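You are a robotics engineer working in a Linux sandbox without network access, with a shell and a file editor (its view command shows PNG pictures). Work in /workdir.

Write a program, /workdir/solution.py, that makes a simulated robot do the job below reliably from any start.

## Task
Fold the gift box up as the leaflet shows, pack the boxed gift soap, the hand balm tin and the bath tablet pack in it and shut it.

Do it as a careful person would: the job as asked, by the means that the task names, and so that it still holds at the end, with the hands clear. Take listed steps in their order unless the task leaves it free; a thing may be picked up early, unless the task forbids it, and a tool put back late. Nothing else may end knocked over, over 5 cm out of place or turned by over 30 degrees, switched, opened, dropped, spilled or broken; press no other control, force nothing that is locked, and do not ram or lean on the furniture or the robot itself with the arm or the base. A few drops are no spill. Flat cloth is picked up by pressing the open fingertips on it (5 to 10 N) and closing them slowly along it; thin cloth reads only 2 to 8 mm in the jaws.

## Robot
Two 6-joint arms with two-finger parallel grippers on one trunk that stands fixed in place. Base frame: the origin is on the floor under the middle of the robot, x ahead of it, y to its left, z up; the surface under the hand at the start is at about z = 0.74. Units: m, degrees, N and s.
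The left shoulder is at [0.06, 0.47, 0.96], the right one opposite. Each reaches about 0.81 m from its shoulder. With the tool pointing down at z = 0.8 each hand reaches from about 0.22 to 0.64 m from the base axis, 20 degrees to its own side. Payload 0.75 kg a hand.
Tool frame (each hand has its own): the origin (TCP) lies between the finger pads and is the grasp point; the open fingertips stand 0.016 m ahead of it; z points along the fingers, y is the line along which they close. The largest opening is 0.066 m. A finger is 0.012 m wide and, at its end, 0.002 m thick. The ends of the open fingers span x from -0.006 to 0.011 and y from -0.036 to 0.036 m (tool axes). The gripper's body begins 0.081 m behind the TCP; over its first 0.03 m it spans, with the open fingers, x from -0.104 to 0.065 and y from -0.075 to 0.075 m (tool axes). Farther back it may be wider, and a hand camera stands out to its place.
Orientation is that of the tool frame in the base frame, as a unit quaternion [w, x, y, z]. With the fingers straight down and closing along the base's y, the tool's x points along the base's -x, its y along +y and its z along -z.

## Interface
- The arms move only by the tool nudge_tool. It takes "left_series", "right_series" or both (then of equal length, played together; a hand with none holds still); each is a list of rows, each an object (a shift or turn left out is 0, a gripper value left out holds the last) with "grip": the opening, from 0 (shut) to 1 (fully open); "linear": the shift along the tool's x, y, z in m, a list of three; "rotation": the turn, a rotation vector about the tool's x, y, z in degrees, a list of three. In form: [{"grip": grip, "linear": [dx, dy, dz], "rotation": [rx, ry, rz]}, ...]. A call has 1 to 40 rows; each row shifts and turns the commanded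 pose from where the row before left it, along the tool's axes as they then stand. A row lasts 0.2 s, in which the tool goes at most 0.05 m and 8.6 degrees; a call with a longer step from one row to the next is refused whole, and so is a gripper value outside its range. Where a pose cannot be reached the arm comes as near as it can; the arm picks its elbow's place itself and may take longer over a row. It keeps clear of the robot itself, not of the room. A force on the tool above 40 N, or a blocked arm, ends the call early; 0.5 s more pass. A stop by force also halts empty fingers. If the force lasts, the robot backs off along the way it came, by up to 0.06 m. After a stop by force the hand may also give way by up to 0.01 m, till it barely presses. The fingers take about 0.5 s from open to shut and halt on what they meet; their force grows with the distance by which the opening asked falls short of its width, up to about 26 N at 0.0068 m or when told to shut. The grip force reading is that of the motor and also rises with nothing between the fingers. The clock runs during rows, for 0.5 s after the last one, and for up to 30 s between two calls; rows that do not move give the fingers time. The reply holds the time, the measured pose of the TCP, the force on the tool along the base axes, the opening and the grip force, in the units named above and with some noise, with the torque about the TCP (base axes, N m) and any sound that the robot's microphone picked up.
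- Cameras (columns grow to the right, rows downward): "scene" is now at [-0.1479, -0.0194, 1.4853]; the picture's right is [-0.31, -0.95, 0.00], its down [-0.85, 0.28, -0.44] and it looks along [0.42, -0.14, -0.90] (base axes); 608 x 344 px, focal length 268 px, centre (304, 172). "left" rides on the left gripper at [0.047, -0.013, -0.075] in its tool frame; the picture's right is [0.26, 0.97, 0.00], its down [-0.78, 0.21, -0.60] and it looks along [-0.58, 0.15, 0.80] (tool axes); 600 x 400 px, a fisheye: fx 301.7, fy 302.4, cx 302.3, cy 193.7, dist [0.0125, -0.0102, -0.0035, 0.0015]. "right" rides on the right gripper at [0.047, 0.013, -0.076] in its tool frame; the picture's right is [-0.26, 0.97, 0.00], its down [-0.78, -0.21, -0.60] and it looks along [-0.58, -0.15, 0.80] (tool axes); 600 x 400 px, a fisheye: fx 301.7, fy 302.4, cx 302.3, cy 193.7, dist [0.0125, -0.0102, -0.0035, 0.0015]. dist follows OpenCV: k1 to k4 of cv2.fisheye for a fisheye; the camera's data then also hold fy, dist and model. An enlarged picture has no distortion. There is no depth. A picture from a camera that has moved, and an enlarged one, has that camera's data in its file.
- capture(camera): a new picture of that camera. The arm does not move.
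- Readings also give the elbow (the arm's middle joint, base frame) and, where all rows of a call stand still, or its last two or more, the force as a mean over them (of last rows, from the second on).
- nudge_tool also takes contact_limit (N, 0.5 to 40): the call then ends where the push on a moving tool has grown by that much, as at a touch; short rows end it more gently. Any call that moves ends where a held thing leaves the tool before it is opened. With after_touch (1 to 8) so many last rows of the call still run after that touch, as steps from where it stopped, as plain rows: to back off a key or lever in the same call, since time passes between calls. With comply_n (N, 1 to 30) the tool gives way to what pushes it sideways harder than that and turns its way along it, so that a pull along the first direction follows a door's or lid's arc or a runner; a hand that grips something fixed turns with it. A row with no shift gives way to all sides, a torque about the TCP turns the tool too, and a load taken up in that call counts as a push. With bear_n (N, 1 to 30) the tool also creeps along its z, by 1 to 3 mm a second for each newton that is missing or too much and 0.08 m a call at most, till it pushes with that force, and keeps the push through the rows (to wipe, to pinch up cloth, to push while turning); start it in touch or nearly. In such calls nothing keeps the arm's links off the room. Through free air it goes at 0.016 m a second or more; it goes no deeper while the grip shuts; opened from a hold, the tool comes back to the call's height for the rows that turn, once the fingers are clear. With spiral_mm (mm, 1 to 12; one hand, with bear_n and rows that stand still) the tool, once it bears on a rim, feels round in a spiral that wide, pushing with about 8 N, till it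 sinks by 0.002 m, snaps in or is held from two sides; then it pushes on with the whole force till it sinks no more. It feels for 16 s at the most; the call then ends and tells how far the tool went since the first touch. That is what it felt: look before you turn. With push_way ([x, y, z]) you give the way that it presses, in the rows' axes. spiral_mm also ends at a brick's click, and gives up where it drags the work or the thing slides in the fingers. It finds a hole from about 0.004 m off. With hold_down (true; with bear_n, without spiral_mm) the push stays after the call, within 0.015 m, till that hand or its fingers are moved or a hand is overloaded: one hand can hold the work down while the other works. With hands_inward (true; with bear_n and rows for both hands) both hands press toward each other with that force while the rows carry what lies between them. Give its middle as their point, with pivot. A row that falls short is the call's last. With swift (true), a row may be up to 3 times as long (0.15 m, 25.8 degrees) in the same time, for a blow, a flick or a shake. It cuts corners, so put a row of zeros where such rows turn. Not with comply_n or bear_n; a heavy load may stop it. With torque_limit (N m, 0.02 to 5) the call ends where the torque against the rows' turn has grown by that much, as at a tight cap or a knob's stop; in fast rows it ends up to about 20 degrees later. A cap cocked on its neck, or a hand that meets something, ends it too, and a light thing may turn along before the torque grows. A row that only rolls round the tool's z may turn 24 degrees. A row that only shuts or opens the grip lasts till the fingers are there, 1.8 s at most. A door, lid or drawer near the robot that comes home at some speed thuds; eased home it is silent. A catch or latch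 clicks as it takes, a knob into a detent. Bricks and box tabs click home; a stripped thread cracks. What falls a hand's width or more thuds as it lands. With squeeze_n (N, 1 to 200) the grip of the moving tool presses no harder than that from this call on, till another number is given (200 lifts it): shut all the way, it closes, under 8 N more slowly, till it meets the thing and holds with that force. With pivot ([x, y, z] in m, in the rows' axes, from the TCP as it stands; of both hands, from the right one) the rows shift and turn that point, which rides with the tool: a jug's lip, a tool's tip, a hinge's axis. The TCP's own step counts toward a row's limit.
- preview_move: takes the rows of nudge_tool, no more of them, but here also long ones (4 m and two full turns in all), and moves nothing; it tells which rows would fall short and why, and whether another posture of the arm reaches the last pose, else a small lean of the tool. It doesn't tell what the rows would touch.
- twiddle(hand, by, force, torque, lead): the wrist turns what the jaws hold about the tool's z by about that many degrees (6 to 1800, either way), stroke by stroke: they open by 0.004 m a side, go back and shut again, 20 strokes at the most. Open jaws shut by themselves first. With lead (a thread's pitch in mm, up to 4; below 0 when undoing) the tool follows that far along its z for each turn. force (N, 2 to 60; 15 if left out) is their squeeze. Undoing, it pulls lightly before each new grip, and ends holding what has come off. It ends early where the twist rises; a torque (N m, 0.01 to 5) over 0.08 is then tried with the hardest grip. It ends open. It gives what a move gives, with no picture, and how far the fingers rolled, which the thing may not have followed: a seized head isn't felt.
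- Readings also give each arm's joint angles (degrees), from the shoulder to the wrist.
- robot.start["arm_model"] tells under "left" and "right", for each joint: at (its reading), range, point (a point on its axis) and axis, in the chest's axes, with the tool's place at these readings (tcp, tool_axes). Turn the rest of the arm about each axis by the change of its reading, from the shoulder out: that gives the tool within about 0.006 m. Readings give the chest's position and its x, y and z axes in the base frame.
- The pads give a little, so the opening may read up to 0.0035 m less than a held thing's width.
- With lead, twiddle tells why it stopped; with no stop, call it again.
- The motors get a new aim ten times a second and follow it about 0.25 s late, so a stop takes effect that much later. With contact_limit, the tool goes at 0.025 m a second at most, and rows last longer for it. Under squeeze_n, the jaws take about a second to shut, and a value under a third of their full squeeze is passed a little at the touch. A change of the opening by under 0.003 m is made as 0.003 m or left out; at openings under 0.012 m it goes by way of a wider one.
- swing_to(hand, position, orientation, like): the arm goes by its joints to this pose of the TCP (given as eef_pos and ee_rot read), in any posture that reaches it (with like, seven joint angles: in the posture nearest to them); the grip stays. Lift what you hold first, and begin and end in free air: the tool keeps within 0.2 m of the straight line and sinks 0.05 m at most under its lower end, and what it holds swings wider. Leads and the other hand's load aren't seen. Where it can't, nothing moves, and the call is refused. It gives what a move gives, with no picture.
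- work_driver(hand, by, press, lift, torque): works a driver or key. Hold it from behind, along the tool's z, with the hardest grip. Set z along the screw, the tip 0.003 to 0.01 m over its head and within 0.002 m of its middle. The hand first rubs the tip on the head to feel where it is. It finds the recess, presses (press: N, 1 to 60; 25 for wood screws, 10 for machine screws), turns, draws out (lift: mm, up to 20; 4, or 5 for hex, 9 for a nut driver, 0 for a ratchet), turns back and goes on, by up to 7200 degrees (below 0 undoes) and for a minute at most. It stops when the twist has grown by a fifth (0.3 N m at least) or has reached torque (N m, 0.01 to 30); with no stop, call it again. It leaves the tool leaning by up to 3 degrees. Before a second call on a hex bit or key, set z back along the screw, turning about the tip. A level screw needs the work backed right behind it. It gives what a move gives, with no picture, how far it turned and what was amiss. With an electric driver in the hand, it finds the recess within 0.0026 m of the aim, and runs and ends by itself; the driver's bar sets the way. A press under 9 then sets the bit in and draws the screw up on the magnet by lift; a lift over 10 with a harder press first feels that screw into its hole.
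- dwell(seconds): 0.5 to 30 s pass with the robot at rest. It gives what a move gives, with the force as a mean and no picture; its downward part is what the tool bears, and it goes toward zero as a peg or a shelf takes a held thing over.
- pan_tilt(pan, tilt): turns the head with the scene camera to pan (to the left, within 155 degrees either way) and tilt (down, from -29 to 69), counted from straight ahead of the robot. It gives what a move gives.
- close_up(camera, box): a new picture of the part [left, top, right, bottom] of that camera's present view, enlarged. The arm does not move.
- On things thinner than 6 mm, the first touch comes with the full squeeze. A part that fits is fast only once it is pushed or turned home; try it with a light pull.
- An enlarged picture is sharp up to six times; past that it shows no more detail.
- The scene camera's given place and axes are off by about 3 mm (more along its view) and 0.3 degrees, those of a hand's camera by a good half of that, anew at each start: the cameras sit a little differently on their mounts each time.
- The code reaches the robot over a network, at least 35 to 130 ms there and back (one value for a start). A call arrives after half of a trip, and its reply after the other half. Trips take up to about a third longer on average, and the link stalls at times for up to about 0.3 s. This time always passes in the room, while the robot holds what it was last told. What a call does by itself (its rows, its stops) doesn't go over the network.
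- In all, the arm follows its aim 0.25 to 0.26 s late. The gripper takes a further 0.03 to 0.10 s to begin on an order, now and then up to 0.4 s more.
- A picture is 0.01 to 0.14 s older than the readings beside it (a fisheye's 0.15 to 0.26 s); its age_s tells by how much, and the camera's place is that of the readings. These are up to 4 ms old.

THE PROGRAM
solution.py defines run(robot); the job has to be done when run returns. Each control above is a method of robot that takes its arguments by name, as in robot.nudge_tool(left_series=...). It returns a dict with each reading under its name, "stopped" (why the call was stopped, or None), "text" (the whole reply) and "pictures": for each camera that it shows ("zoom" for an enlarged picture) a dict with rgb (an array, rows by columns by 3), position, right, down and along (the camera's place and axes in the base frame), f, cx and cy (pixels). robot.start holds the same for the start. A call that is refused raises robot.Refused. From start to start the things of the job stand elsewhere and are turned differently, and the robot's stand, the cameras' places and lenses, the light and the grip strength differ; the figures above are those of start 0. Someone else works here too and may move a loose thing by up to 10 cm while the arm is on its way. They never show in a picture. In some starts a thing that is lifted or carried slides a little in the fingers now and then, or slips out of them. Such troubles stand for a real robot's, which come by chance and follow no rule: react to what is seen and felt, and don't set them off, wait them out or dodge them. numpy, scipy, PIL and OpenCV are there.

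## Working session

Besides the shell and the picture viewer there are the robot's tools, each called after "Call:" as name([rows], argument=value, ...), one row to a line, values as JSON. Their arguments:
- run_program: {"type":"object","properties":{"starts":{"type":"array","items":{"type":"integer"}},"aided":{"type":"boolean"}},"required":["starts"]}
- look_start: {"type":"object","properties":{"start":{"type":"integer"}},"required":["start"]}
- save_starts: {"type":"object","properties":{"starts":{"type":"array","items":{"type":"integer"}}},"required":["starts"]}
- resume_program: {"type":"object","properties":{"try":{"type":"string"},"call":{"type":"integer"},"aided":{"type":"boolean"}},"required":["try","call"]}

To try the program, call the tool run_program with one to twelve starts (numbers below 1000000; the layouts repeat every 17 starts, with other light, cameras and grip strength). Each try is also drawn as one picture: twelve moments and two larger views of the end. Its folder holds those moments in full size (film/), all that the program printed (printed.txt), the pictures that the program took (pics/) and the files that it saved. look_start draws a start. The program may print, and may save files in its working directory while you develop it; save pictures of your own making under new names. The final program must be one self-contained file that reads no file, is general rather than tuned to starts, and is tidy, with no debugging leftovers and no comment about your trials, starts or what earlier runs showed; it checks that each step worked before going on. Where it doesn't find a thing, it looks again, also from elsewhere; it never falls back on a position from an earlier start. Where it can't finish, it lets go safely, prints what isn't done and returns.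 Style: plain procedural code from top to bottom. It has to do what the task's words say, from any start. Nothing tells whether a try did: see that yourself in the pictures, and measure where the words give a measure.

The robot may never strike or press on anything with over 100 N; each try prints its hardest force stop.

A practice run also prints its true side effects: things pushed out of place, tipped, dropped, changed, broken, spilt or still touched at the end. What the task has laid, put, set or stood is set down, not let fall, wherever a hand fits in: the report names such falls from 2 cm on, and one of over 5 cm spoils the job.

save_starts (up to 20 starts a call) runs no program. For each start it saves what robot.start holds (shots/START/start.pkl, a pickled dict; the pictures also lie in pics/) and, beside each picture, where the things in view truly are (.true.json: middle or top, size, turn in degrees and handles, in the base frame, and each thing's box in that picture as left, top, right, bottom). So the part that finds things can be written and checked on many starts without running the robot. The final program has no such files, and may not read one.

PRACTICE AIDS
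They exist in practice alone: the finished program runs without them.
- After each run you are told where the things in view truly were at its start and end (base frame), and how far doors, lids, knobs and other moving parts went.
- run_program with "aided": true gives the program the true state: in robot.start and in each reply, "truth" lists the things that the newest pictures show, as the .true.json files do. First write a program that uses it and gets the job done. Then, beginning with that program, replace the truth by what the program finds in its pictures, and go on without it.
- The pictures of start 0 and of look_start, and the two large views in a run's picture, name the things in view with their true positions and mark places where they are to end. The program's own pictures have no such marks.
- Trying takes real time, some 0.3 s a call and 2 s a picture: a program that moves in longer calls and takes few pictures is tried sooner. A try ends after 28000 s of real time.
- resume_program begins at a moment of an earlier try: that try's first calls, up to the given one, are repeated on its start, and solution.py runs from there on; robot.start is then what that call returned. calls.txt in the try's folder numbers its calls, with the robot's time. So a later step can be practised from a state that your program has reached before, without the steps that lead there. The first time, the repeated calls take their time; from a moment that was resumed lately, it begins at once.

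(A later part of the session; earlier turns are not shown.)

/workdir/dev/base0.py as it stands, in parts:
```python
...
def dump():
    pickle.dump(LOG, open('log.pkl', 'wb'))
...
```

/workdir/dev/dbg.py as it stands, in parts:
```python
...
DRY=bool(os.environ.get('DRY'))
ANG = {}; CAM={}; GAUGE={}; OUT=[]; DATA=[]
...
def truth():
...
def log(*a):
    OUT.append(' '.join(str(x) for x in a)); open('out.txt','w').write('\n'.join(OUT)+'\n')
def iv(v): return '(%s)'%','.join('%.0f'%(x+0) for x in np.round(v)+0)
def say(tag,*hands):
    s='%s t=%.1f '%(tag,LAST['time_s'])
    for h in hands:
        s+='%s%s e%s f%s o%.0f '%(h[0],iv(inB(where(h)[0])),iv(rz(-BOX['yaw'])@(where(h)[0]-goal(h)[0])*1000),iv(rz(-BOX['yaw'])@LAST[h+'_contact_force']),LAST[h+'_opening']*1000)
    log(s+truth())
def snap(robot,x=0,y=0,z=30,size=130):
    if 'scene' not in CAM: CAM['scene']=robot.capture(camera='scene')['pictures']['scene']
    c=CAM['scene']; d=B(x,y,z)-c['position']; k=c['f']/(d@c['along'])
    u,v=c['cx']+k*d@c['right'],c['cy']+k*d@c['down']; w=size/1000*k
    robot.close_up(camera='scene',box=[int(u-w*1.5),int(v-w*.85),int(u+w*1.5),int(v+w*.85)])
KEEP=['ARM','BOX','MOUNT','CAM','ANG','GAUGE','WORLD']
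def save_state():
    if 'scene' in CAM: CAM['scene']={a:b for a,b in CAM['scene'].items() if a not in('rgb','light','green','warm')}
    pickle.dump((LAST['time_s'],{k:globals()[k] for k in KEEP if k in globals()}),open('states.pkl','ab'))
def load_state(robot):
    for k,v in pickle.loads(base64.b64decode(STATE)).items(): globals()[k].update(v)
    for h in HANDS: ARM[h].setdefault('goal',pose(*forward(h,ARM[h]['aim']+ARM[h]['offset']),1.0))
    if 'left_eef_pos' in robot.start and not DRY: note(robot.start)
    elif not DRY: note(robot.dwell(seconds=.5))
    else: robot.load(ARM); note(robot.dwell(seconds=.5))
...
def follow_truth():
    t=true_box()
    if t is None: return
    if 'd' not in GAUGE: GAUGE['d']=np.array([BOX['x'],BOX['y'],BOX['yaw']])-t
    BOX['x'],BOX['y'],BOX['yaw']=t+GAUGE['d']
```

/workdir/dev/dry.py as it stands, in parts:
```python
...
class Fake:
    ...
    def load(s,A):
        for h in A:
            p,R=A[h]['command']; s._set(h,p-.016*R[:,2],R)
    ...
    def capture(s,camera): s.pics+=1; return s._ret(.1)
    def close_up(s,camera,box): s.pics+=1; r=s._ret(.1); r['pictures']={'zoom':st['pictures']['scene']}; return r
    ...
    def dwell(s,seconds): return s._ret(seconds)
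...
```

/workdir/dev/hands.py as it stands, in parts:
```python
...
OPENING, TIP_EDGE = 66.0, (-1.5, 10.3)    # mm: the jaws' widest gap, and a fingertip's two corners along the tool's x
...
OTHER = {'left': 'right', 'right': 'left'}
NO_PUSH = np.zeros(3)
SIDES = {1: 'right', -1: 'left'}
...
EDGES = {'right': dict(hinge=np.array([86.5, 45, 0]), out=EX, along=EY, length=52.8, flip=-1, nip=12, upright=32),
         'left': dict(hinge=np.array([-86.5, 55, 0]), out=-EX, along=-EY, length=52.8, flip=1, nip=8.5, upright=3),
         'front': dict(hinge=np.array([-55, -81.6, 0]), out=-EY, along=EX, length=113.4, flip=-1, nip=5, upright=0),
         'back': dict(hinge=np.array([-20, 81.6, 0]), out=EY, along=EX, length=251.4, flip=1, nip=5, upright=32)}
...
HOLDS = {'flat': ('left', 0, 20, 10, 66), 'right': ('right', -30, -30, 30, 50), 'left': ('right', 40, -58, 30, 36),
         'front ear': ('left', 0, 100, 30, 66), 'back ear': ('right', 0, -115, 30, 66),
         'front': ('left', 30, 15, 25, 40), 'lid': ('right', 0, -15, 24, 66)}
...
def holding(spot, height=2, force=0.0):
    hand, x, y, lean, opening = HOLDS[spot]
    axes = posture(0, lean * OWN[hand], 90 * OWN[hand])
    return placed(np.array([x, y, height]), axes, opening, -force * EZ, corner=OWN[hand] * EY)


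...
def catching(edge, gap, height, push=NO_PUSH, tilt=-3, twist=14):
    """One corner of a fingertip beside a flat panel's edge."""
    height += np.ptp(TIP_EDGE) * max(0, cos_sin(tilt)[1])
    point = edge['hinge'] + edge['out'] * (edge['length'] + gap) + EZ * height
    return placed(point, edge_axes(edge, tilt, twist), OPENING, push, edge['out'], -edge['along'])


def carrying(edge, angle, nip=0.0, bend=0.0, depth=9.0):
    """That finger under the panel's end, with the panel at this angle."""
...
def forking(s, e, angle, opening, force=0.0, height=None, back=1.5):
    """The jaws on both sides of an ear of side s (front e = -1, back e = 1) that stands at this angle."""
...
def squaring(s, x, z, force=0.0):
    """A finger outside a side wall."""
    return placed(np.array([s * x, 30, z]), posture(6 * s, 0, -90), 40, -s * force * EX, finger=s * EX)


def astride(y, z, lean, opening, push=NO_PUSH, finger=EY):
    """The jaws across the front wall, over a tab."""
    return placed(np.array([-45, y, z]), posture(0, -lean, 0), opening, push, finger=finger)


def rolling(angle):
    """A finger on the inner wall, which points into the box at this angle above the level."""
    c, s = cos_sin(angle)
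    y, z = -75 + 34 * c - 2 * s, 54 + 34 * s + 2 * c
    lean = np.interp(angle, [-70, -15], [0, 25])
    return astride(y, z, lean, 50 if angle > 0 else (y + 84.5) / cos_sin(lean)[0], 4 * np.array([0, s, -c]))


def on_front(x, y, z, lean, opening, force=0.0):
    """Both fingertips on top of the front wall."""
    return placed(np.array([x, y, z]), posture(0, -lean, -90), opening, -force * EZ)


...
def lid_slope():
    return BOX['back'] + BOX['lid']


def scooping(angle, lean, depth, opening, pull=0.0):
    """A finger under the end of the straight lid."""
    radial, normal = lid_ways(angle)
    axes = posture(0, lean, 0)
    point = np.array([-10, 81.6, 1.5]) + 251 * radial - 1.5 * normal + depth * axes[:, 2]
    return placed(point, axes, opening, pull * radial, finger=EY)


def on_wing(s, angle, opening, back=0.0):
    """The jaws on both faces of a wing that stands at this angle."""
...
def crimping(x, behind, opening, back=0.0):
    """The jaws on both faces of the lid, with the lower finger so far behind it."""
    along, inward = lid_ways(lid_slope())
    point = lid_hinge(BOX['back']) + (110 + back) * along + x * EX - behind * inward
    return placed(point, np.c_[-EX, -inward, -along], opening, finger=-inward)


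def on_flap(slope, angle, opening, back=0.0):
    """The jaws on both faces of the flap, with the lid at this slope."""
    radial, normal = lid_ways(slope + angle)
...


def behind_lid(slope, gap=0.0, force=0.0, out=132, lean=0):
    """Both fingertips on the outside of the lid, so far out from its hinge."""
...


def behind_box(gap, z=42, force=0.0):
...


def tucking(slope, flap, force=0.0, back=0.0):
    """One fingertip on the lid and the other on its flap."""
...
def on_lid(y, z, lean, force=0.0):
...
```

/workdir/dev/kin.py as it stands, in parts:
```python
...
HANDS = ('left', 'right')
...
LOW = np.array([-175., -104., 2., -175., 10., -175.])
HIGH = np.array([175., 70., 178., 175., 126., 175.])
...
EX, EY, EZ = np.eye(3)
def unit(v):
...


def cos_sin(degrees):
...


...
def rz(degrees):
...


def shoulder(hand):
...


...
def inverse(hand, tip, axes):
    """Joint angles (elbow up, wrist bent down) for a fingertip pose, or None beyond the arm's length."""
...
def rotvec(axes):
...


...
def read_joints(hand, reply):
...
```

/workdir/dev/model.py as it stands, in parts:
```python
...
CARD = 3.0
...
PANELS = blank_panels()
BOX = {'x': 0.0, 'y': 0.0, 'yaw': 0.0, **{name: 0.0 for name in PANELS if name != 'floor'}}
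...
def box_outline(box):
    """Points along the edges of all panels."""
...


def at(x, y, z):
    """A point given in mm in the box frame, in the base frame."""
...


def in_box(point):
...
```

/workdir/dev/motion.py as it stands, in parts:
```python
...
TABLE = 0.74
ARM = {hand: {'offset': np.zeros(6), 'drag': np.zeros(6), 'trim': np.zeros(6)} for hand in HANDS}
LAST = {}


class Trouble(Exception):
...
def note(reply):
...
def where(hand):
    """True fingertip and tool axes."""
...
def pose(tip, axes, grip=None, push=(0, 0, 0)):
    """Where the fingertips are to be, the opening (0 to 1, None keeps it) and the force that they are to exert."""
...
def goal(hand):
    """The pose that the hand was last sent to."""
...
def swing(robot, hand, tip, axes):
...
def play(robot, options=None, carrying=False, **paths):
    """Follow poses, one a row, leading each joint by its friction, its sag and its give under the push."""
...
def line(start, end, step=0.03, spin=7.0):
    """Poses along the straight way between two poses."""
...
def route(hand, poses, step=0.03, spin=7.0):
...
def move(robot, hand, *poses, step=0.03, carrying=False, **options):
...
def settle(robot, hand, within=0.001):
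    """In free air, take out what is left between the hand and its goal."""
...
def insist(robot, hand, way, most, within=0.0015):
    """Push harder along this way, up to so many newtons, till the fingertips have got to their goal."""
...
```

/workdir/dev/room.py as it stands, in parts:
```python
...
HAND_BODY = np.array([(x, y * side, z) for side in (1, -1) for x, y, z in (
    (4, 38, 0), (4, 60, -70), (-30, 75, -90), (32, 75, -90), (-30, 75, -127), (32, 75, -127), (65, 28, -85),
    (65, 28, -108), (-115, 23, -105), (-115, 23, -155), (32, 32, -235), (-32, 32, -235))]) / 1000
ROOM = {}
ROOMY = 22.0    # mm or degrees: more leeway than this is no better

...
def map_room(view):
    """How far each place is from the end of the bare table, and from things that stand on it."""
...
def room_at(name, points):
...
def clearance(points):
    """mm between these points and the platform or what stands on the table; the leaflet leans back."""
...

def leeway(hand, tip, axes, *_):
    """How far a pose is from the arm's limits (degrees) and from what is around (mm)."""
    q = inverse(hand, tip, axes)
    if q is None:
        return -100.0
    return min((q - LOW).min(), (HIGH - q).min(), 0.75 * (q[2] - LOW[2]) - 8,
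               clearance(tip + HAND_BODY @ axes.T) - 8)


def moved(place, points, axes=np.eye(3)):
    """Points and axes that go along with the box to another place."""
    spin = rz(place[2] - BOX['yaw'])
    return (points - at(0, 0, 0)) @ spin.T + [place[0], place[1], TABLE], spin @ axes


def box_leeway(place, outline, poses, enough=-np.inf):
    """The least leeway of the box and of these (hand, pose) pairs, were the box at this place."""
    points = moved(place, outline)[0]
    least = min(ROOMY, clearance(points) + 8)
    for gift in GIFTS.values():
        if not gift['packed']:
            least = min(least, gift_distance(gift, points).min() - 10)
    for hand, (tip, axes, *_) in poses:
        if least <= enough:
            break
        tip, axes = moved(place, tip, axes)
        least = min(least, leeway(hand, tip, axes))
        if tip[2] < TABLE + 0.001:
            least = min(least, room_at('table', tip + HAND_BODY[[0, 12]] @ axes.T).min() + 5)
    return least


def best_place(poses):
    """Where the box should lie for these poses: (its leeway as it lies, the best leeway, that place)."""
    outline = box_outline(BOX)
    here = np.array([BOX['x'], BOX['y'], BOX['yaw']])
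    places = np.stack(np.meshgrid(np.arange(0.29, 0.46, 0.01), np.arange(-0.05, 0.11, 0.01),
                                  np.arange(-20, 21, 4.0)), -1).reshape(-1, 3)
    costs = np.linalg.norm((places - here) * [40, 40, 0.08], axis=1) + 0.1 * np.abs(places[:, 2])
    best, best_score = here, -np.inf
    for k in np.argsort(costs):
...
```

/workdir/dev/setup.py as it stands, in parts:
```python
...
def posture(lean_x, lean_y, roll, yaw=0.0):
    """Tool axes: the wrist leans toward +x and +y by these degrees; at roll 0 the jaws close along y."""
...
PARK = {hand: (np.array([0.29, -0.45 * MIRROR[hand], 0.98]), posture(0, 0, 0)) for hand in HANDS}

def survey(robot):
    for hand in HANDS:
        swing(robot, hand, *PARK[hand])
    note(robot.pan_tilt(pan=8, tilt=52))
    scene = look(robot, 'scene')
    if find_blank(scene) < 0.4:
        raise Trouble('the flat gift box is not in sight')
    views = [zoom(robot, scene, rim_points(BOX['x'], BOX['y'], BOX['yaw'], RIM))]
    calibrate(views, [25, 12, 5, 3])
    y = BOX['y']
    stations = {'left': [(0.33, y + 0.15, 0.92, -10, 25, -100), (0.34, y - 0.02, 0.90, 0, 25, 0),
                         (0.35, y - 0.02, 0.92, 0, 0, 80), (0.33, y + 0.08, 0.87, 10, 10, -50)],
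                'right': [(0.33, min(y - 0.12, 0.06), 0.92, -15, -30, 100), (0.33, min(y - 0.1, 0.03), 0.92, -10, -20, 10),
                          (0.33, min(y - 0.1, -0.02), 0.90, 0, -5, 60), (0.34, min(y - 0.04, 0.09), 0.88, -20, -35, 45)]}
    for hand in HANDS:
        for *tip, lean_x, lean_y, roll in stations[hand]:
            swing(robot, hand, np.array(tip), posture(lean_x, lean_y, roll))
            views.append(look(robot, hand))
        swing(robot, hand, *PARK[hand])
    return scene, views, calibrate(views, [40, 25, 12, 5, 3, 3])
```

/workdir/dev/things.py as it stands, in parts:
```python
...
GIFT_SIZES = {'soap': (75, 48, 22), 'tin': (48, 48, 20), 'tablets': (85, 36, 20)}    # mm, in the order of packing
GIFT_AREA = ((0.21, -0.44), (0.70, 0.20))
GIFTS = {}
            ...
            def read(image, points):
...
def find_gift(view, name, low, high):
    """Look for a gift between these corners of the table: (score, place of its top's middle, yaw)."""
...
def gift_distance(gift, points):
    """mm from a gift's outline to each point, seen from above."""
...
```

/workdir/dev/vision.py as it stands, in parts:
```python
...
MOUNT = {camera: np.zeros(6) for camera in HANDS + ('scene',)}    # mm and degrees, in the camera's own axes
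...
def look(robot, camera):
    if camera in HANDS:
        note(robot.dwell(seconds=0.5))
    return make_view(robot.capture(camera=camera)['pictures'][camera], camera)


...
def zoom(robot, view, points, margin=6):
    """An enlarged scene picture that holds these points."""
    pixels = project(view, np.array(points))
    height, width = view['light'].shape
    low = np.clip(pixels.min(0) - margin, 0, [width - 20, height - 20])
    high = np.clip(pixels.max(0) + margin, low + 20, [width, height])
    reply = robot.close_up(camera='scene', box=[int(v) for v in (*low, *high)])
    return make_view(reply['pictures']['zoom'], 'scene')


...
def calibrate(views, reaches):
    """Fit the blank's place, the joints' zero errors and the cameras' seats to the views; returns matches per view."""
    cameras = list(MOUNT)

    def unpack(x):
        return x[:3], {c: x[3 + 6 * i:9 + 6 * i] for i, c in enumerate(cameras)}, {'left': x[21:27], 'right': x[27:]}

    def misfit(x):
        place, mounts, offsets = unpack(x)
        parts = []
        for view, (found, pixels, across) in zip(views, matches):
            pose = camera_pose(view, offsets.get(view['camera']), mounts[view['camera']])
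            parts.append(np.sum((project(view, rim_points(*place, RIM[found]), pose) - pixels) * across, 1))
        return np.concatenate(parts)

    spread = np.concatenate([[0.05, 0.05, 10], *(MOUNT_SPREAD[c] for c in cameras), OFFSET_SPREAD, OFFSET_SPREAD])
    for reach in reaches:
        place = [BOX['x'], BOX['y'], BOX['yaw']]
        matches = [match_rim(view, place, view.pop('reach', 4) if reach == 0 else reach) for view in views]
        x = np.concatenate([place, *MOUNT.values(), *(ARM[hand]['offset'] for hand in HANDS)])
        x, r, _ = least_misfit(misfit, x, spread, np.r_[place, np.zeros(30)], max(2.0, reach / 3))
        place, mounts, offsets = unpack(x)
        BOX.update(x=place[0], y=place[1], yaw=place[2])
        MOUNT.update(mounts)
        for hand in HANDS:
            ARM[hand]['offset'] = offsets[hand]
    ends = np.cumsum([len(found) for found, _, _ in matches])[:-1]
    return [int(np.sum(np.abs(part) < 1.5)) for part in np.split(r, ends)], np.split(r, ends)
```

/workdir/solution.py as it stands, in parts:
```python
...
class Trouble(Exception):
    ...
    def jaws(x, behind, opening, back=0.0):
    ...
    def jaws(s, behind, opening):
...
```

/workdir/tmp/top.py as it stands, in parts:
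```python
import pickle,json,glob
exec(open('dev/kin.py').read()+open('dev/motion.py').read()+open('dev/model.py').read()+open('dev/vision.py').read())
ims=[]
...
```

```bash
cd /workdir && python3 - <<'P'
s=open('dev/room.py').read()
a=s.index('def leeway('); s=s[:a]+'''def leeway(hand, tip, axes, *_):
    """How far a pose is from the arm's limits (degrees) and from what is around (mm)."""
    q = inverse(hand, tip, axes)
    if q is None:
        return -100.0
    return min((q - LOW).min(), (HIGH - q).min(), q[2] - STRETCHED, clearance(tip + HAND_BODY @ axes.T) - 8)


def riding(hand, *poses):
    """Poses of a hand as they stand to the box."""
    return [(hand, in_box(tip), rz(-BOX['yaw']) @ axes) for tip, axes, *_ in poses]


def box_leeway(place, outline, poses, enough=-np.inf):
    """The least leeway of the box's outline and of poses that ride with it, were it at this place."""
    spin, middle = rz(place[2]), np.array([place[0], place[1], TABLE])
    points = middle + outline @ spin.T / 1000
    least = min([ROOMY, clearance(points) + 8] + [gift_distance(gift, points).min() - 10 for gift in loose_gifts()])
    for hand, tip, axes in poses:
        if least <= enough:
            break
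        tip, axes = middle + spin @ tip / 1000, spin @ axes
        least = min(least, leeway(hand, tip, axes))
        if tip[2] < TABLE + 0.012:
            least = min(least, room_at('table', tip + HAND_BODY[[0, 12]] @ axes.T).min() + 8)
    return least


def best_place(poses):
    """Where the box should lie for these poses: (its leeway as it lies, the best leeway, that place)."""
    outline = (box_outline(BOX) - at(0, 0, 0)) @ rz(BOX['yaw']) * 1000
    here = np.array([BOX['x'], BOX['y'], BOX['yaw']])
    places = np.stack(np.meshgrid(np.arange(0.29, 0.46, 0.01), np.arange(-0.05, 0.11, 0.01),
                                  np.arange(-20, 21, 4.0)), -1).reshape(-1, 3)
    costs = np.linalg.norm((places - here) * [40, 40, 0.08], axis=1) + 0.1 * np.abs(places[:, 2])
    best, best_score = here, -np.inf
    for k in np.argsort(costs):
        if ROOMY - costs[k] <= best_score:
            break
        score = box_leeway(places[k], outline, poses, best_score + costs[k]) - costs[k]
        if score > best_score:
            best, best_score = places[k], score
    return box_leeway(here, outline, poses), box_leeway(best, outline, poses), best
'''
s=s.replace("ROOMY = 22.0 ","STRETCHED = 38.0    # degrees: the elbow's angle at the end of the useful reach\nROOMY = 22.0 ")
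open('dev/room.py','w').write(s)
s=open('dev/things.py').read()
s+='''

def loose_gifts():
    return [gift for gift in GIFTS.values() if not gift['packed']]
'''
open('dev/things.py','w').write(s)
s=open('dev/motion.py').read()
s=s.replace('''LAST = {}
''','''LAST = {}
CLICKS = []
''').replace('''    for hand in HANDS:
        ARM[hand]['q'] = read_joints(hand, reply)
    return reply
''','''    for hand in HANDS:
        ARM[hand]['q'] = read_joints(hand, reply)
    for sounds in re.findall(r'heard: (.*)', reply['text']):
        CLICKS.extend([reply['time_s']] * sounds.count('click'))
    return reply


def wait(robot, seconds):
    note(robot.dwell(seconds=seconds))
''')
open('dev/motion.py','w').write(s)
s=open('dev/vision.py').read()
s=s.replace("note(robot.dwell(seconds=0.5))","wait(robot, 0.5)"); open('dev/vision.py','w').write(s)
P
cat > dev/folds.py <<'E'


# ---------------------------------------------------------------- coming, holding and sliding
HELD = {'spot': None}


def arrive(robot, hand, target, clear=0.1):
    """Swing to this height over a pose and come down to it."""
    over = (np.r_[target[0][:2], max(TABLE + clear, target[0][2])], target[1], target[2])
    swing(robot, hand, *over[:2])
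    move(robot, hand, over, over, target, step=0.04)


def lift(robot, hand, clear=0.1):
    tip, axes = goal(hand)[:2]
    move(robot, hand, (tip, axes), (np.r_[tip[:2], max(tip[2], TABLE + clear)], axes))


def leave(robot, hand, clear=0.1):
    lift(robot, hand, clear)
    swing(robot, hand, *PARK[hand])


def release(robot):
    if HELD['spot']:
        leave(robot, HOLDS[HELD['spot']][0])
    HELD['spot'] = None


def hold(robot, spot):
    """Press the card to the table with both fingertips; returns whether they have met the spot."""
    hand = HOLDS[spot][0]
    release(robot)
    arrive(robot, hand, holding(spot, 12))
    HELD['spot'] = spot
    move(robot, hand, holding(spot), holding(spot, force=20), step=0.006)
    observe(robot)
    if np.linalg.norm((where(hand)[0] - holding(spot)[0])[:2]) > 0.014:
        release(robot)
    return HELD['spot'] == spot


def drag(robot, x, y, yaw):
    """Slide the box to this place under the hand that holds it."""
    hand = HOLDS[HELD['spot']][0]
    tip, axes, grip, _ = goal(hand)
    start_tip, start_axes = where(hand)
    middle = at(0, 0, 0)
    spin = rz(yaw - BOX['yaw'])
    end = np.array([x, y, TABLE]) + spin @ (tip - middle)
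    pull = unit(end - tip) * 6 - EZ * 12
    move(robot, hand, (tip, axes, grip, pull), (end, spin @ axes, grip, pull), step=0.015)
    insist(robot, hand, unit(end - tip), 14, 0.003)
    move(robot, hand, (end, spin @ axes, grip, -EZ * 20))
    now_tip, now_axes = where(hand)
    turned = rotvec(now_axes @ start_axes.T)[2]
    middle = now_tip + rz(turned) @ (middle - start_tip)
    BOX.update(x=middle[0], y=middle[1], yaw=BOX['yaw'] + turned)
    observe(robot)


def prepare(robot, spot, poses):
    """Have the box held at this spot, in a place with room for these riding poses."""
    hand = HOLDS[spot][0]
    poses = poses + riding(hand, holding(spot), holding(spot, 95))
    drags = 0
    for _ in range(8):
        in_reach = min(leeway(hand, *holding(spot, z)) for z in (2, 95)) > 0
        wanted = spot if in_reach or HELD['spot'] == spot else HELD['spot'] or 'flat'
        if wanted != HELD['spot'] and not hold(robot, wanted):
            continue
        now, best, place = best_place(poses + riding(HOLDS[wanted][0], holding(wanted)))
        say('plan %s: %.0f -> %.0f at %s' % (wanted, now, best, np.round(place * [1000, 1000, 1])))
        if wanted == spot and now >= min(best - 5 - 2 * drags, 12 - 2 * drags):
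            return
        drag(robot, *place)
        drags += 1
    raise Trouble('the box could not be brought to a place with room')


def together(robot, hand, path, force=NO_PUSH):
    """Follow a path while the other hand, which holds the card, takes up this sideways force as well."""
    tip, axes, grip, push = goal(OTHER[hand])
    braced = route(OTHER[hand], [(tip, axes, grip, rz(BOX['yaw']) @ force + EZ * push[2])])
    play(robot, **{hand: path, OTHER[hand]: braced})


# ---------------------------------------------------------------- folding one panel
def catch(robot, hand, edge, harder=0):
    """Catch a flat panel's edge with one corner of a fingertip, lift it a little by friction and roll the other
    corner under it."""
    nip = edge['nip'] + harder
    arrive(robot, hand, catching(edge, 8, 12))
    move(robot, hand, catching(edge, 8, -1), catching(edge, 8, -1, -2 * EZ), step=0.005)
    table = in_box(where(hand)[0])[2] - in_box(catching(edge, 8, 0)[0])[2]
    push = -nip * edge['out'] - EZ
    together(robot, hand, route(hand, [catching(edge, 0, table - 1), catching(edge, 0, table - 1, push)], 0.003),
             0.4 * nip * edge['out'])
    say('nipped %.1f' % table, hand)
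    move(robot, hand, *(catching(edge, -0.5, table, push, *how) for how in ((12, 14), (34, 14), (34, 0))), step=0.003)
    say('rolled', hand)


def bend_side(robot, hand, name, harder, angle=158):
    """Bend a side far over and hold it there, so that it springs back to upright."""
    edge, start = EDGES[name], max(20, BOX[name] - 15)
    if BOX[name] < 35:
        catch(robot, hand, edge, harder)
    else:
        arrive(robot, hand, carrying(edge, start))
    way = [carrying(edge, a, max(0, 8 - a / 9) * (start == 20), 3, 6 + a / 45) for a in np.arange(start, angle - 19, 10)]
    together(robot, hand, route(hand, way, 0.01))
    move(robot, hand, carrying(edge, angle, 0, 9), step=0.008)
    for _ in range(3):
        wait(robot, 3)
        insist(robot, hand, rz(BOX['yaw']) @ (cos_sin(angle)[0] * EZ - cos_sin(angle)[1] * edge['out']), 16)
    say('bent', hand)
    move(robot, hand, *(carrying(edge, a) for a in np.arange(angle - 15, 64, -15)), step=0.015)
    leave(robot, hand)


def bend_ear(robot, hand, s, e, start, angle, seconds):
    """Take an ear between the loosely open jaws and swing it inward about its hinge."""
    arrive(robot, hand, forking(s, e, start, 48, back=25))
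    move(robot, hand, forking(s, e, start, 24),
         *(forking(s, e, a, np.interp(a, [-30, -5], [24, 13]), 0.7) for a in np.linspace(start, angle, 30)[1:]))
    say('ear bent', hand)
    wait(robot, seconds)
    move(robot, hand, *(forking(s, e, a, 18) for a in np.arange(angle - 10, 90, -5)), forking(s, e, 85, 36, back=18))
    leave(robot, hand)


def square_side(robot, hand, s):
    """Push a side upright, till its ears stand on the floor."""
    arrive(robot, hand, squaring(s, 108, 42))
    move(robot, hand, squaring(s, 87, 42, 2), step=0.008)
    say('square', hand)
    move(robot, hand, squaring(s, 106, 42))
    leave(robot, hand)


def raise_front(robot, hand, harder):
    edge = EDGES['front']
    catch(robot, hand, edge, harder)
    way = [carrying(edge, a, max(0, 4 - a / 12), 1.5, 6 + a / 8) for a in np.arange(12, 97, 6)]
    together(robot, hand, route(hand, way, 0.012))
    say('wall up', hand)
    move(robot, hand, *(carrying(edge, a, depth=18) for a in (90, 75, 60, 45)))
    leave(robot, hand, 0.13)


def roll_inner(robot, hand):
    """Push the leaning front wall upright, roll the inner wall over the ears and work its tabs into their slots."""
    end_y = min(-81.6 - 113.4 * cos_sin(BOX['front'])[0], -150)
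    end_z = min(113.4 * cos_sin(BOX['front'])[1], 80)
    arrive(robot, hand, astride(end_y - 20, end_z, 25, 50), 0.14)
    move(robot, hand, astride(end_y - 8, end_z - 22, 25, 50), astride(-140, 58, 25, 50))
    move(robot, hand, astride(-115, 78, 25, 50), astride(-85, 88, 25, 50, 2 * EY), step=0.012)
    say('pushed', hand)
    move(robot, hand, *(rolling(a) for a in np.arange(75, -81, -7.75)), step=0.008)
    say('rolled', hand)
    seat_tabs(robot, hand)


def seat_tabs(robot, hand):
    """Squeeze the inner wall against the front wall and draw it down, then press on the top of both."""
    def low(opening, force=0.0):
        return astride(-83.5, 5, 0, opening, -force * EZ, finger=-EY)

    move(robot, hand, astride(-84, 20, 0, 30, finger=-EY), low(32), step=0.005)
    move(robot, hand, *(low(opening) for opening in (24, 24, 16, 16, 12, 12, 8, 8, 0, 0, 0)))
    say('squeezed', hand)
    move(robot, hand, low(0, 18))
    wait(robot, 2.5)
    say('drawn', hand)
    move(robot, hand, low(0), *[astride(-92, 6, 0, 34, finger=-EY)] * 3)
    leave(robot, hand)
    observe(robot)
    arrive(robot, hand, on_front(-30, -71, 66, 0, 20))
    settle(robot, hand)
    move(robot, hand, on_front(-30, -71, 56, 0, 20, 5), on_front(-30, -71, 56, 0, 20, 16), step=0.004)
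    wait(robot, 1)
    say('pressed', hand)
    leave(robot, hand)


def raise_back(robot, hand, harder):
    """Lift the lid's end, pinch it and swing it up till the back wall stands against the ears."""
    catch(robot, hand, EDGES['back'], harder)
    way = [carrying(EDGES['back'], 3, 4, 1, 6), scooping(6, 30, 8, 66, -3), scooping(9, 48, 22, 66, -1),
           scooping(24, 60, 30, 40)]
    together(robot, hand, route(hand, way, 0.012))
    move(robot, hand, scooping(28, 62, 30, 20), scooping(28, 62, 30, 8), *[scooping(28, 62, 30, 0)] * 3)
    say('pinched', hand)
    move(robot, hand, *(scooping(a, 90 - a, 30, 0, 4) for a in np.arange(32, 97, 4)))
    say('back up', hand)
    wait(robot, 4)
    move(robot, hand, *(scooping(a, 90 - a, 30, 0) for a in np.arange(90, 54, -5)))
    move(robot, hand, scooping(52, 38, 30, 30), scooping(50, 38, 30, 30), scooping(50, 38, -15, 30))
    leave(robot, hand, 0.25)


def bend_wing(robot, hand, s, angle=128):
    """Pinch a wing of the sloping lid and turn it inward about its hinge."""
    start = BOX[SIDES[s] + ' wing']
    arrive(robot, hand, on_wing(s, start, 40, 55), 0.15)
    move(robot, hand, on_wing(s, start, 40), *[on_wing(s, start, 0)] * 3)
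    move(robot, hand, *(on_wing(s, a, 0) for a in np.linspace(start, angle, 21)[1:]))
    say('wing bent', hand)
    wait(robot, 4)
    rest = 0.6 * angle
    move(robot, hand, *(on_wing(s, a, 0) for a in np.arange(angle - 7, rest, -7)))
    move(robot, hand, on_wing(s, rest, 24), on_wing(s, rest, 24), on_wing(s, rest, 24, 55))
    leave(robot, hand, 0.19)


def crimp_wing(robot, hand, s, gap, seconds):
    """With one finger behind the lid, push a half-bent wing over with the other and squeeze it down."""
    arrive(robot, hand, crimping(114 * s, 20, 52, 55), 0.15)
    move(robot, hand, crimping(114 * s, 20, 52))
    move(robot, hand, crimping(80 * s, 20, 52), crimping(58 * s, 6, 40), step=0.012)
    say('pushed', hand)
    move(robot, hand, crimping(48 * s, 2, 30), *[crimping(46 * s, 2, gap)] * 2, step=0.012)
    say('crimped', hand)
    wait(robot, seconds)
    move(robot, hand, *[crimping(46 * s, 8, 60)] * 2, crimping(46 * s, 8, 60, 60))
    move(robot, hand, crimping(46 * s, 8, 60, 125))
    leave(robot, hand, 0.19)


def bend_flap(robot, hand, angle=135, low=15):
    """Pinch the lid's flap and turn it over, lowering the lid to make room for the wrist."""
    slope, start, rest = lid_slope(), BOX['flap'], 0.6 * angle
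    arrive(robot, hand, on_flap(slope, start, 40, 45), 0.15)
    move(robot, hand, on_flap(slope, start, 40), *[on_flap(slope, start, 0)] * 3)
    move(robot, hand, *(on_flap(*both, 0) for both in np.linspace((slope, start), (low, angle), 21)[1:]))
    say('flap bent', hand)
    wait(robot, 4)
    move(robot, hand, *(on_flap(*both, 0) for both in np.linspace((low, angle), (slope, rest), 11)[1:]))
    move(robot, hand, on_flap(slope, rest, 24), on_flap(slope, rest, 24), on_flap(slope, rest, 24, 45))
    leave(robot, hand, 0.2)


def push_lid_over(robot):
    """With the right hand on the front wall, push the lid over till its wings are inside the sides."""
    slope = lid_slope()
    arrive(robot, 'right', on_front(0, -77, 66, 50, 50))
    move(robot, 'right', on_front(0, -77, 58, 50, 50, 10), step=0.004)
    arrive(robot, 'left', behind_lid(slope, 12, out=205), 0.15)
    move(robot, 'left', behind_lid(slope, 12))
    move(robot, 'left', *(behind_lid(a, 0, 0.7) for a in np.linspace(slope, 140, 22)))
    say('pushed', 'left', 'right')
    move(robot, 'right', on_front(0, -77, 58, 50, 50), on_front(0, -150, 80, 50, 50))
    leave(robot, 'right')
    move(robot, 'left', behind_lid(150, 0, 1), behind_lid(152, 0, 1, 75, 40))


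def tuck_flap(robot):
    """Take the lid over from the left hand, which then backs the box, and steer the flap in behind the front wall."""
    slope, flap = lid_slope(), BOX['flap']
    arrive(robot, 'right', tucking(slope, flap, back=50), 0.15)
    move(robot, 'right', tucking(slope, flap, back=10), tucking(slope + 1, flap), step=0.01)
    move(robot, 'left', behind_lid(slope, 15, 0, 75, 40), behind_box(15, 115), behind_box(15), behind_box(0))
    say('blocked', 'left', 'right')
    play(robot, right=route('right', [tucking(156, 90, 1.5), tucking(158, 105, 2.5), tucking(159, 113, 3)], 0.004),
         left=route('left', [behind_box(0, force=f) for f in (1, 2, 2.5)]))
    move(robot, 'right', tucking(163, 110, 3), tucking(167, 106, 2.5), step=0.004)
    say('entered', 'left', 'right')
    play(robot, right=route('right', [on_lid(-50, 85, 25, 1)], 0.006), left=route('left', [behind_box(0)]))
    move(robot, 'right', on_lid(-52, 75, 8, 1.5), on_lid(-55, 57, 5, 3), on_lid(-55, 56, 5, 7), step=0.005)
    say('pressed', 'left', 'right')
    wait(robot, 3)
    move(robot, 'left', behind_box(15))
    leave(robot, 'left')
    leave(robot, 'right')


# ---------------------------------------------------------------- carrying the gifts
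GIFT_SEATS = {'soap': (30, 22, 30), 'tin': (-43, 25, 20), 'tablets': (-22, -28, 30)}    # x, y and the most lean there


def gripping(place, yaw, grasp, height, opening):
    """The jaws across a gift that lies with its length along yaw, with the pads' middle at this height."""
    twist, lean, roll = grasp
    axes = rz(yaw + twist) @ posture(lean, 0, 0) @ rz(roll)
    tip = np.r_[place[:2], TABLE + height / 1000] + axes @ [-np.mean(TIP_EDGE), 0, 7] / 1000
    return pose(tip, axes, opening / OPENING)


def grasps(gift, most_lean):
    """(turn against the gift's length, lean along it, roll), the more upright ones first."""
    twists = range(0, 360, 15) if gift['name'] == 'tin' else (0, 180)
    return [(twist, -lean, roll) for lean in range(0, most_lean + 1, 5) for twist in twists for roll in (0, 180)]


def grasp_leeway(hand, gift, grasp):
    """The least leeway of a hand that takes a gift, also between its open fingers and the other gifts."""
    low, high = (gripping(gift['place'], gift['yaw'], grasp, z, OPENING) for z in (13, 92))
    half = GIFT_SIZES[gift['name']][1] / 2 + 9
    fingers = low[0] + np.array([(x, y * side, 0) for x in (-6, 15) for y in (half, half + 7)
                                 for side in (1, -1)]) @ low[1].T / 1000
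    others = [gift_distance(other, fingers).min() * 3 + 6 for other in loose_gifts() if other is not gift]
    return min([ROOMY, leeway(hand, *low), leeway(hand, *high)] + others)


def carry_leeway(hand, gift, grasp, place, yaw):
    start, end = (gripping(p, y, grasp, 92, 0) for p, y in ((gift['place'], gift['yaw']), (place, yaw)))
    path = [start] + line(start, end, 0.05, 20) + [gripping(place, yaw, grasp, 13, 0)]
    least = min(leeway(hand, *step) for step in path)
    if least > -50 and np.abs(np.diff([inverse(hand, *step[:2]) for step in path], axis=0)).max() > 60:
        return -100.0
    return min(least, ROOMY)


def plan_packing(gift):
    """(leeway, grasp, place, yaw) of the right hand's best way to put a gift in its seat."""
    *seat, most_lean = GIFT_SEATS[gift['name']]
    plans = []
    for grasp in grasps(gift, most_lean):
        least, yaw = grasp_leeway('right', gift, grasp), BOX['yaw'] - grasp[0]
        if least > 0:
            least = min(least, carry_leeway('right', gift, grasp, at(*seat, 0), yaw))
        plans.append((least + 0.15 * grasp[1], least, grasp, at(*seat, 0), yaw))
    return max(plans, key=lambda plan: plan[0])[1:]


def plan_shifting(gift, zone):
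    """(hand, grasp, place, height) to take a gift out of this zone of points, or else nearer to the right hand."""
    others = [other for other in loose_gifts() if other is not gift]
    outline, plans = box_outline(BOX), []
    spots = [np.array([x, y, 0]) for x in np.arange(0.27, 0.56, 0.02) for y in np.arange(-0.37, 0.06, 0.02)]
    for spot in spots:
        there = dict(gift, place=spot)
        if (room_at('table', spot) < 55 or gift_distance(there, outline).min() < 25
                or any(gift_distance(other, spot[None])[0] < 78 for other in others)):
            continue
        way = np.linspace(gift['place'], spot, 12)
        blocked = any(gift_distance(other, way[1:]).min() < 55 for other in others)
        blocked |= any(gift_distance(dict(gift, place=p), outline).min() < 5 for p in way[2:])
        far = max(0, np.linalg.norm((spot - shoulder('right'))[:2]) - 0.46)
        cost = (gift_distance(there, zone).min() < 40) + 3 * far + 0.1 * blocked + np.linalg.norm(way[-1, :2] - way[0, :2])
        plans.append((cost, spot, 45 if blocked else 18))
    plans.sort(key=lambda plan: plan[0])
    for least in (8, 0):
        for hand in ('right', 'left'):
            usable = sorted(((grasp_leeway(hand, gift, grasp), grasp) for grasp in grasps(gift, 35)),
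                            key=lambda pair: -pair[0] - 0.3 * pair[1][1])
            usable = [grasp for room, grasp in usable if room > least][:6]
            for _, spot, height in plans if usable else ():
                for grasp in usable:
                    if carry_leeway(hand, gift, grasp, spot, gift['yaw']) > least:
                        return hand, grasp, spot, height
    raise Trouble('the %s is out of reach' % gift['name'])


def take_gift(robot, hand, gift, grasp):
    """Look at a gift from close above and grip it; returns whether it is in the jaws."""
    width = GIFT_SIZES[gift['name']][1]

    def at_height(z, opening=min(OPENING, width + 18)):
        return gripping(gift['place'], gift['yaw'], grasp, z, opening)

    arrive(robot, hand, at_height(70, OPENING))
    if not sight_gift(robot, hand, gift) or grasp_leeway(hand, gift, grasp) < -3:
        return False
    move(robot, hand, at_height(70), at_height(42))
    settle(robot, hand)
    move(robot, hand, at_height(13), step=0.012)
    if where(hand)[0][2] > goal(hand)[0][2] + 0.008:
        return False
    move(robot, hand, *[at_height(13, 0)] * 6, squeeze_n=10)
    say('gripped', hand)
    if abs(1000 * LAST[hand + '_opening'] - width + 1) > 5:
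        move(robot, hand, *[at_height(13)] * 3, squeeze_n=200)
        return False
    return True


def carry_gift(robot, hand, gift, grasp, place, yaw, height, floor):
    """Move a gift at this height and set it down on the table or the box's floor; returns whether it got there."""
    width = GIFT_SIZES[gift['name']][1]
    arrived = take_gift(robot, hand, gift, grasp)
    if arrived:
        try:
            move(robot, hand, gripping(gift['place'], gift['yaw'], grasp, height, 0), carrying=True)
            move(robot, hand, gripping(place, yaw, grasp, height, 0), carrying=True)
            settle(robot, hand)
            move(robot, hand, gripping(place, yaw, grasp, floor + 12, 0), step=0.012, carrying=True)
            arrived = 1000 * LAST[hand + '_opening'] > width - 10
        except Trouble as trouble:
            if 'left the tool' not in str(trouble):
                raise
            arrived = False
        say('down', hand)
        tip, axes = goal(hand)[:2]
        move(robot, hand, *[(tip, axes, (width + 6) / OPENING)] * 3, squeeze_n=200)
    leave(robot, hand)
    return arrived
E
cat > dev/steps.py <<'E'


# ---------------------------------------------------------------- the job, step by step
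def work_zone():
    """Points that the flat blank sweeps on its way to where it is folded."""
    here = np.array([BOX['x'], BOX['y'], BOX['yaw']])
    return np.vstack([box_outline(dict(BOX, x=x, y=y, yaw=yaw)) for end in ((0.33, 0.03, 0), (0.41, 0.03, 0))
                      for x, y, yaw in np.linspace(here, end, 8)])


def shift_gift(robot, gift, zone):
    hand, grasp, spot, height = plan_shifting(gift, zone)
    say('shift %s %s %s %s %d' % (gift['name'], hand, grasp, np.round(spot * 1000), height))
    if carry_gift(robot, hand, gift, grasp, spot, gift['yaw'], height, 0):
        gift['place'] = np.r_[spot[:2], gift['place'][2]]
    find_gifts(robot)


def clear_table(robot):
    """Move the gifts out of the blank's way."""
    for _ in range(12):
        zone = work_zone()
        in_the_way = [gift for gift in loose_gifts() if gift_distance(gift, zone).min() < 28]
        if not in_the_way:
            return
        shift_gift(robot, min(in_the_way, key=lambda gift: gift['place'][1]), zone)
        observe(robot)
    raise Trouble('the gifts could not be moved aside')


def fold_sides(robot):
    for name in SIDES.values():
        edge, ears = EDGES[name], (name + ' front ear', name + ' back ear')
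        poses = riding('left', catching(edge, 8, 0), catching(edge, 8, 90), catching(edge, 0, 0, tilt=34),
                       catching(edge, 0, 0, tilt=34, twist=0), carrying(edge, 70), carrying(edge, 158))
        for attempt in range(5):
            prepare(robot, name, poses)
            bend_side(robot, 'left', name, 1.5 * attempt)
            observe(robot, {name: 93, ears[0]: -38, ears[1]: -38})
            if BOX[name] > 82:
                break
        else:
            raise Trouble('the %s side does not stand' % name)


def fold_ears(robot):
    for s, e in ((-1, -1), (1, -1), (1, 1), (-1, 1)):
        spot, hand = ('back ear', 'left') if e > 0 else ('front ear', 'right')
        name = SIDES[s] + ' ' + spot
        poses = riding(hand, *(forking(s, e, a, 24) for a in (-38, 0, 50, 100, 150)), forking(s, e, -38, 48, 0, 100, 25))
        if e > 0:
            poses += riding(hand, squaring(s, 108, 42), squaring(s, 108, 100))
        for attempt in range(4):
            prepare(robot, spot, poses)
            bend_ear(robot, hand, s, e, BOX[name], 150 + 5 * attempt, 5 + 3 * attempt)
            observe(robot, {name: 86, SIDES[s]: 90})
            if BOX[name] > 80:
                break
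        else:
            raise Trouble('the %s does not stay in' % name)
        if e > 0:
            square_side(robot, hand, s)
            observe(robot, {SIDES[s]: 90})


def fold_front(robot):
    edge = EDGES['front']
    poses = riding('right', catching(edge, 8, 0), catching(edge, 0, 0, tilt=34), carrying(edge, 96),
                   astride(-182, 80, 25, 50), rolling(75), rolling(0), rolling(-80), astride(-83.5, 5, 0, 0),
                   astride(-92, 100, 0, 34), on_front(-30, -71, 56, 0, 20), on_front(-30, -71, 100, 0, 20))
    for attempt in range(6):
        prepare(robot, 'front', poses)
        if BOX['front'] < 25:
            raise_front(robot, 'right', attempt)
            observe(robot, {'front': 48})
            if BOX['front'] < 25:
                continue
        clicks = len(CLICKS)
        roll_inner(robot, 'right')
        observe(robot, {'front': 90, 'top': 90, 'inner': 90})
        if len(CLICKS) >= clicks + 2:
            return
    raise Trouble('the tabs of the inner wall have not clicked home')


def fold_back(robot):
    edge = EDGES['back']
    poses = riding('left', catching(edge, 8, 0), catching(edge, 0, 0, tilt=34), scooping(9, 48, 22, 66),
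                   *(scooping(a, 90 - a, 30, 0) for a in (28, 60, 96)))
    for attempt in range(4):
        prepare(robot, 'lid', poses)
        raise_back(robot, 'left', attempt)
        observe(robot, {'back': 37, 'lid': 0})
        if lid_slope() > 20:
            return
    raise Trouble('the back wall does not come up')


def fold_wings(robot):
    for s, side in SIDES.items():
        name, crimps = side + ' wing', 0
        for _ in range(6):
            if BOX[name] < 55:
                prepare(robot, 'lid', riding('left', on_wing(s, 0, 40, 55), *(on_wing(s, a, 0) for a in (0, 45, 90, 128))))
                bend_wing(robot, 'left', s)
                observe(robot, {name: 73, 'back': BOX['back'], 'lid': BOX['lid']})
            else:
                prepare(robot, 'lid', riding('left', *(crimping(x * s, 20, 52, back) for x in (46, 114) for back in (0, 125))))
                crimp_wing(robot, 'left', s, max(14 - 4 * crimps, 0), 4 + 3 * crimps)
                observe(robot, {name: 96, 'back': BOX['back'], 'lid': BOX['lid']})
                crimps += 1
                if BOX[name] > 90:
                    break
        else:
            raise Trouble('the %s does not stay in' % name)


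def fold_flap(robot):
    for _ in range(4):
        prepare(robot, 'lid', riding('left', on_flap(lid_slope(), 0, 40, 45), on_flap(lid_slope(), 0, 0),
                                     on_flap(25, 70, 0), on_flap(15, 135, 0)))
        bend_flap(robot, 'left')
        observe(robot, {'flap': 77, 'back': BOX['back'] - 6, 'lid': BOX['lid']})
        if BOX['flap'] > 58:
            return
    raise Trouble('the flap does not stay bent')


def closing_poses():
    slope = lid_slope()
    return (riding('left', behind_lid(slope, 12, out=205), *(behind_lid(a) for a in (slope, 60, 90, 120, 150)),
                   behind_lid(152, 0, 0, 75, 40), behind_box(15, 115), behind_box(0))
            + riding('right', on_front(0, -77, 58, 50, 50), on_front(0, -150, 100, 50, 50), tucking(152, 77, back=50),
                     tucking(159, 113), on_lid(-55, 56, 5), on_lid(-55, 100, 5)))


def pack_gifts(robot):
    poses = closing_poses()
    for x, y, lean in GIFT_SEATS.values():
        poses += riding('right', *(gripping(at(x, y, 0), BOX['yaw'], (0, 5 - lean, 0), z, 0) for z in (15, 92)))
    prepare(robot, 'lid', poses)
    release(robot)
    for gift in GIFTS.values():
        for _ in range(10):
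            observe(robot)
            find_gifts(robot)
            if gift['packed']:
                break
            room, grasp, place, yaw = plan_packing(gift)
            say('pack %s %.0f %s' % (gift['name'], room, grasp))
            if room < 1:
                shift_gift(robot, gift, box_outline(BOX))
            elif carry_gift(robot, 'right', gift, grasp, place, yaw, 92, CARD):
                gift.update(place=np.r_[place[:2], gift['place'][2]], yaw=yaw)
        else:
            raise Trouble('the %s is not in the box' % gift['name'])


def shut_lid(robot):
    for _ in range(3):
        push_lid_over(robot)
        observe(robot, {'back': 89, 'lid': 62, 'flap': BOX['flap']})
        tuck_flap(robot)
        observe(robot, {'back': 88, 'lid': 92, 'flap': 88})
        if lid_slope() > 176:
            return
    raise Trouble('the lid is not shut')


STEPS = (('clearing the table', clear_table), ('folding the sides', fold_sides), ('folding the ears', fold_ears),
         ('folding the front wall', fold_front), ('raising the back wall', fold_back), ('bending the wings', fold_wings),
         ('bending the flap', fold_flap), ('packing the gifts', pack_gifts), ('shutting the lid', shut_lid))
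E
cat > dev/aided.py <<'E'


def slim(v): return {a:b for a,b in v.items() if a not in('light','green','warm')}
TRUE={'soap':'boxed gift soap','tin':'hand balm tin','tablets':'bath tablet pack'}
LONG={'right':'right side','left':'left side','front':'front wall','top':'wall top','inner':'inner wall','back':'back wall','flap':'lid flap','right wing':'right lid wing','left wing':'left lid wing'}
def true_angles(): return {n:ANG.get(LONG.get(n,n),0.0) for n in PANELS if n!='floor'}
def record(kind,view,**more):
    pickle.dump(dict(kind=kind,t=LAST['time_s'],view=slim(view),MOUNT=MOUNT,offsets={h:ARM[h]['offset'] for h in HANDS},q={h:ARM[h]['q'] for h in HANDS},open={h:LAST[h+'_opening'] for h in HANDS},truth=LAST.get('truth'),**more),open('obs.pkl','ab'))
def aided_observe(robot, expected={}):
    before=dict(BOX); BOX.update(expected)
    if DRY: return
    pts=np.vstack([box_outline(before),box_outline(BOX)])
    view=zoom(robot,SCENE['view'],pts,8)
    prior=dict(BOX); s=truth(); follow_truth(); BOX.update(true_angles())
    record('box',view,before=before,prior=prior,expected=expected,true=dict(BOX))
    log('OBS t=%.1f %s | moved %s'%(LAST['time_s'],s,iv([1000*(BOX['x']-prior['x']),1000*(BOX['y']-prior['y']),BOX['yaw']-prior['yaw']])))
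    save_state()
def true_gift(g):
    for t in LAST.get('truth',[]):
        if t['name']==TRUE[g['name']]:
            g['place']=np.array(t['centre'])+np.r_[GAUGE['d'][:2],.01]
            g['yaw']=0. if g['name']=='tin' else g['yaw']+(t['yaw']-g['yaw']+90)%180-90
            if t['tilt']>5: log('TILT',t)
def aided_find_gifts(robot):
    if not DRY:
        view=zoom(robot,SCENE['view'],[(x,y,TABLE) for x,_ in GIFT_AREA for _,y in GIFT_AREA],0)
        record('gifts',view,d=GAUGE['d'],BOX=dict(BOX))
    for n in GIFT_SIZES:
        g=GIFTS.setdefault(n,dict(name=n,yaw=0.,packed=False))
        if not DRY: true_gift(g)
        g['packed']=bool(BOX['front']>45 and np.all(np.abs(in_box(g['place'])[:2])<70))
    if not DRY: log('GIFTS',*['%s%s%.0f'%(n,iv(in_box(g['place']))if g['packed'] else iv(g['place']*1000),g['yaw']) for n,g in GIFTS.items()]); save_state()
def aided_sight_gift(robot,hand,gift):
    if DRY: return True
    view=look(robot,hand); old=dict(gift); true_gift(gift)
    record('hand',view,gift=dict(gift),old=old)
    sc,p,y=find_gift(view,gift['name'],gift['place'][:2]-.07,gift['place'][:2]+.07)
    log('SIGHT %s %.2f %s dyaw %.0f moved %s'%(gift['name'],sc,iv(1000*(p-gift['place'])),(y-gift['yaw']+90)%180-90,iv(1000*(gift['place']-old['place']))))
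    return np.linalg.norm(gift['place']-old['place'])<.03
if AIDED: observe,find_gifts,sight_gift=aided_observe,aided_find_gifts,aided_sight_gift
E
cat > dev/x_full.py <<'E'
def run(robot):
    if 'STATE' in globals(): load_state(robot)
    else:
        note(robot.start)
        scene,views,(counts,_)=survey(robot); SCENE['view']=scene; log(counts)
        follow_truth(); find_gifts(robot); map_room(scene); save_room()
    for what,step in STEPS[FIRST:LAST_STEP]:
        log('==== '+what,LAST['time_s']); say(what); wait(robot,.5)
        step(robot)
    log('==== end',LAST['time_s'])
E
cat dev/setup.py | sed -n 1,14p >/dev/null; sed -i 's/^def survey(robot):/SCENE = {}\n\n\ndef survey(robot):/' dev/setup.py
python3 - <<'P'
s=open('/workdir/dev/dbg.py').read()
s=s.replace("KEEP=['ARM','BOX','MOUNT','CAM','ANG','GAUGE','WORLD']","KEEP=['ARM','BOX','MOUNT','ANG','GAUGE','GIFTS','HELD']\ndef save_room():\n    pickle.dump((ROOM,{a:b for a,b in SCENE['view'].items() if a not in('rgb','light','green','warm')}),open('room.pkl','wb'))")
s=s.replace("    if 'scene' in CAM: CAM['scene']={a:b for a,b in CAM['scene'].items() if a not in('rgb','light','green','warm')}\n","")
s=s.replace("    for k,v in pickle.loads(base64.b64decode(STATE)).items(): globals()[k].update(v)\n","    import zlib\n    for k,v in pickle.loads(zlib.decompress(base64.b64decode(STATE))).items(): globals()[k].update(v)\n    for k in ROOM: ROOM[k]=ROOM[k].astype('f4')\n    save_room()\n")
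s=s.replace("    if 'scene' not in CAM: CAM['scene']=robot.capture(camera='scene')['pictures']['scene']\n    c=CAM['scene'];","    c=SCENE['view'];")
open('/workdir/dev/dbg.py','w').write(s)
s=open('/workdir/dev/vision.py').read()
s=s.replace("""    height, width = view['light'].shape
""","""    width, height = 2 * round(view['cx']), 2 * round(view['cy'])
""").replace("    reply = robot.close_up(camera='scene', box=[int(v) for v in (*low, *high)])\n","    reply = robot.close_up(camera='scene', box=[int(v) for v in (*low, *high)])\n    LAST['truth'] = reply.get('truth', [])  # DEBUG\n")
open('/workdir/dev/vision.py','w').write(s)
P
python3 -c "
import pickle;d=pickle.load(open('/workdir/runs/055_start7/survey.pkl','rb'));print({k:v for k,v in d['scene'].items() if k!='rgb'}); print({k:v for k,v in d['items'].items() if k in('f','cx','cy')})"
```

```text
{'position': array([-0.1325,  0.0106,  1.4996]), 'right': array([ 0.1401, -0.9901,  0.    ]), 'down': array([-0.7794, -0.1102, -0.6168]), 'along': array([ 0.6107,  0.0864, -0.7871]), 'f': 238.2, 'cx': 304.0, 'cy': 172.0, 'age_s': 0.052, 'camera': 'scene', 'axes': array([[ 1.40067683e-01, -7.79368952e-01,  6.10708671e-01],
       [-9.90141931e-01, -1.10238491e-01,  8.64085141e-02],
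       [-2.05106964e-05, -6.16791303e-01, -7.87126729e-01]]), 'q': None}
{'f': 677.3, 'cx': 130.6, 'cy': 119.4}
```

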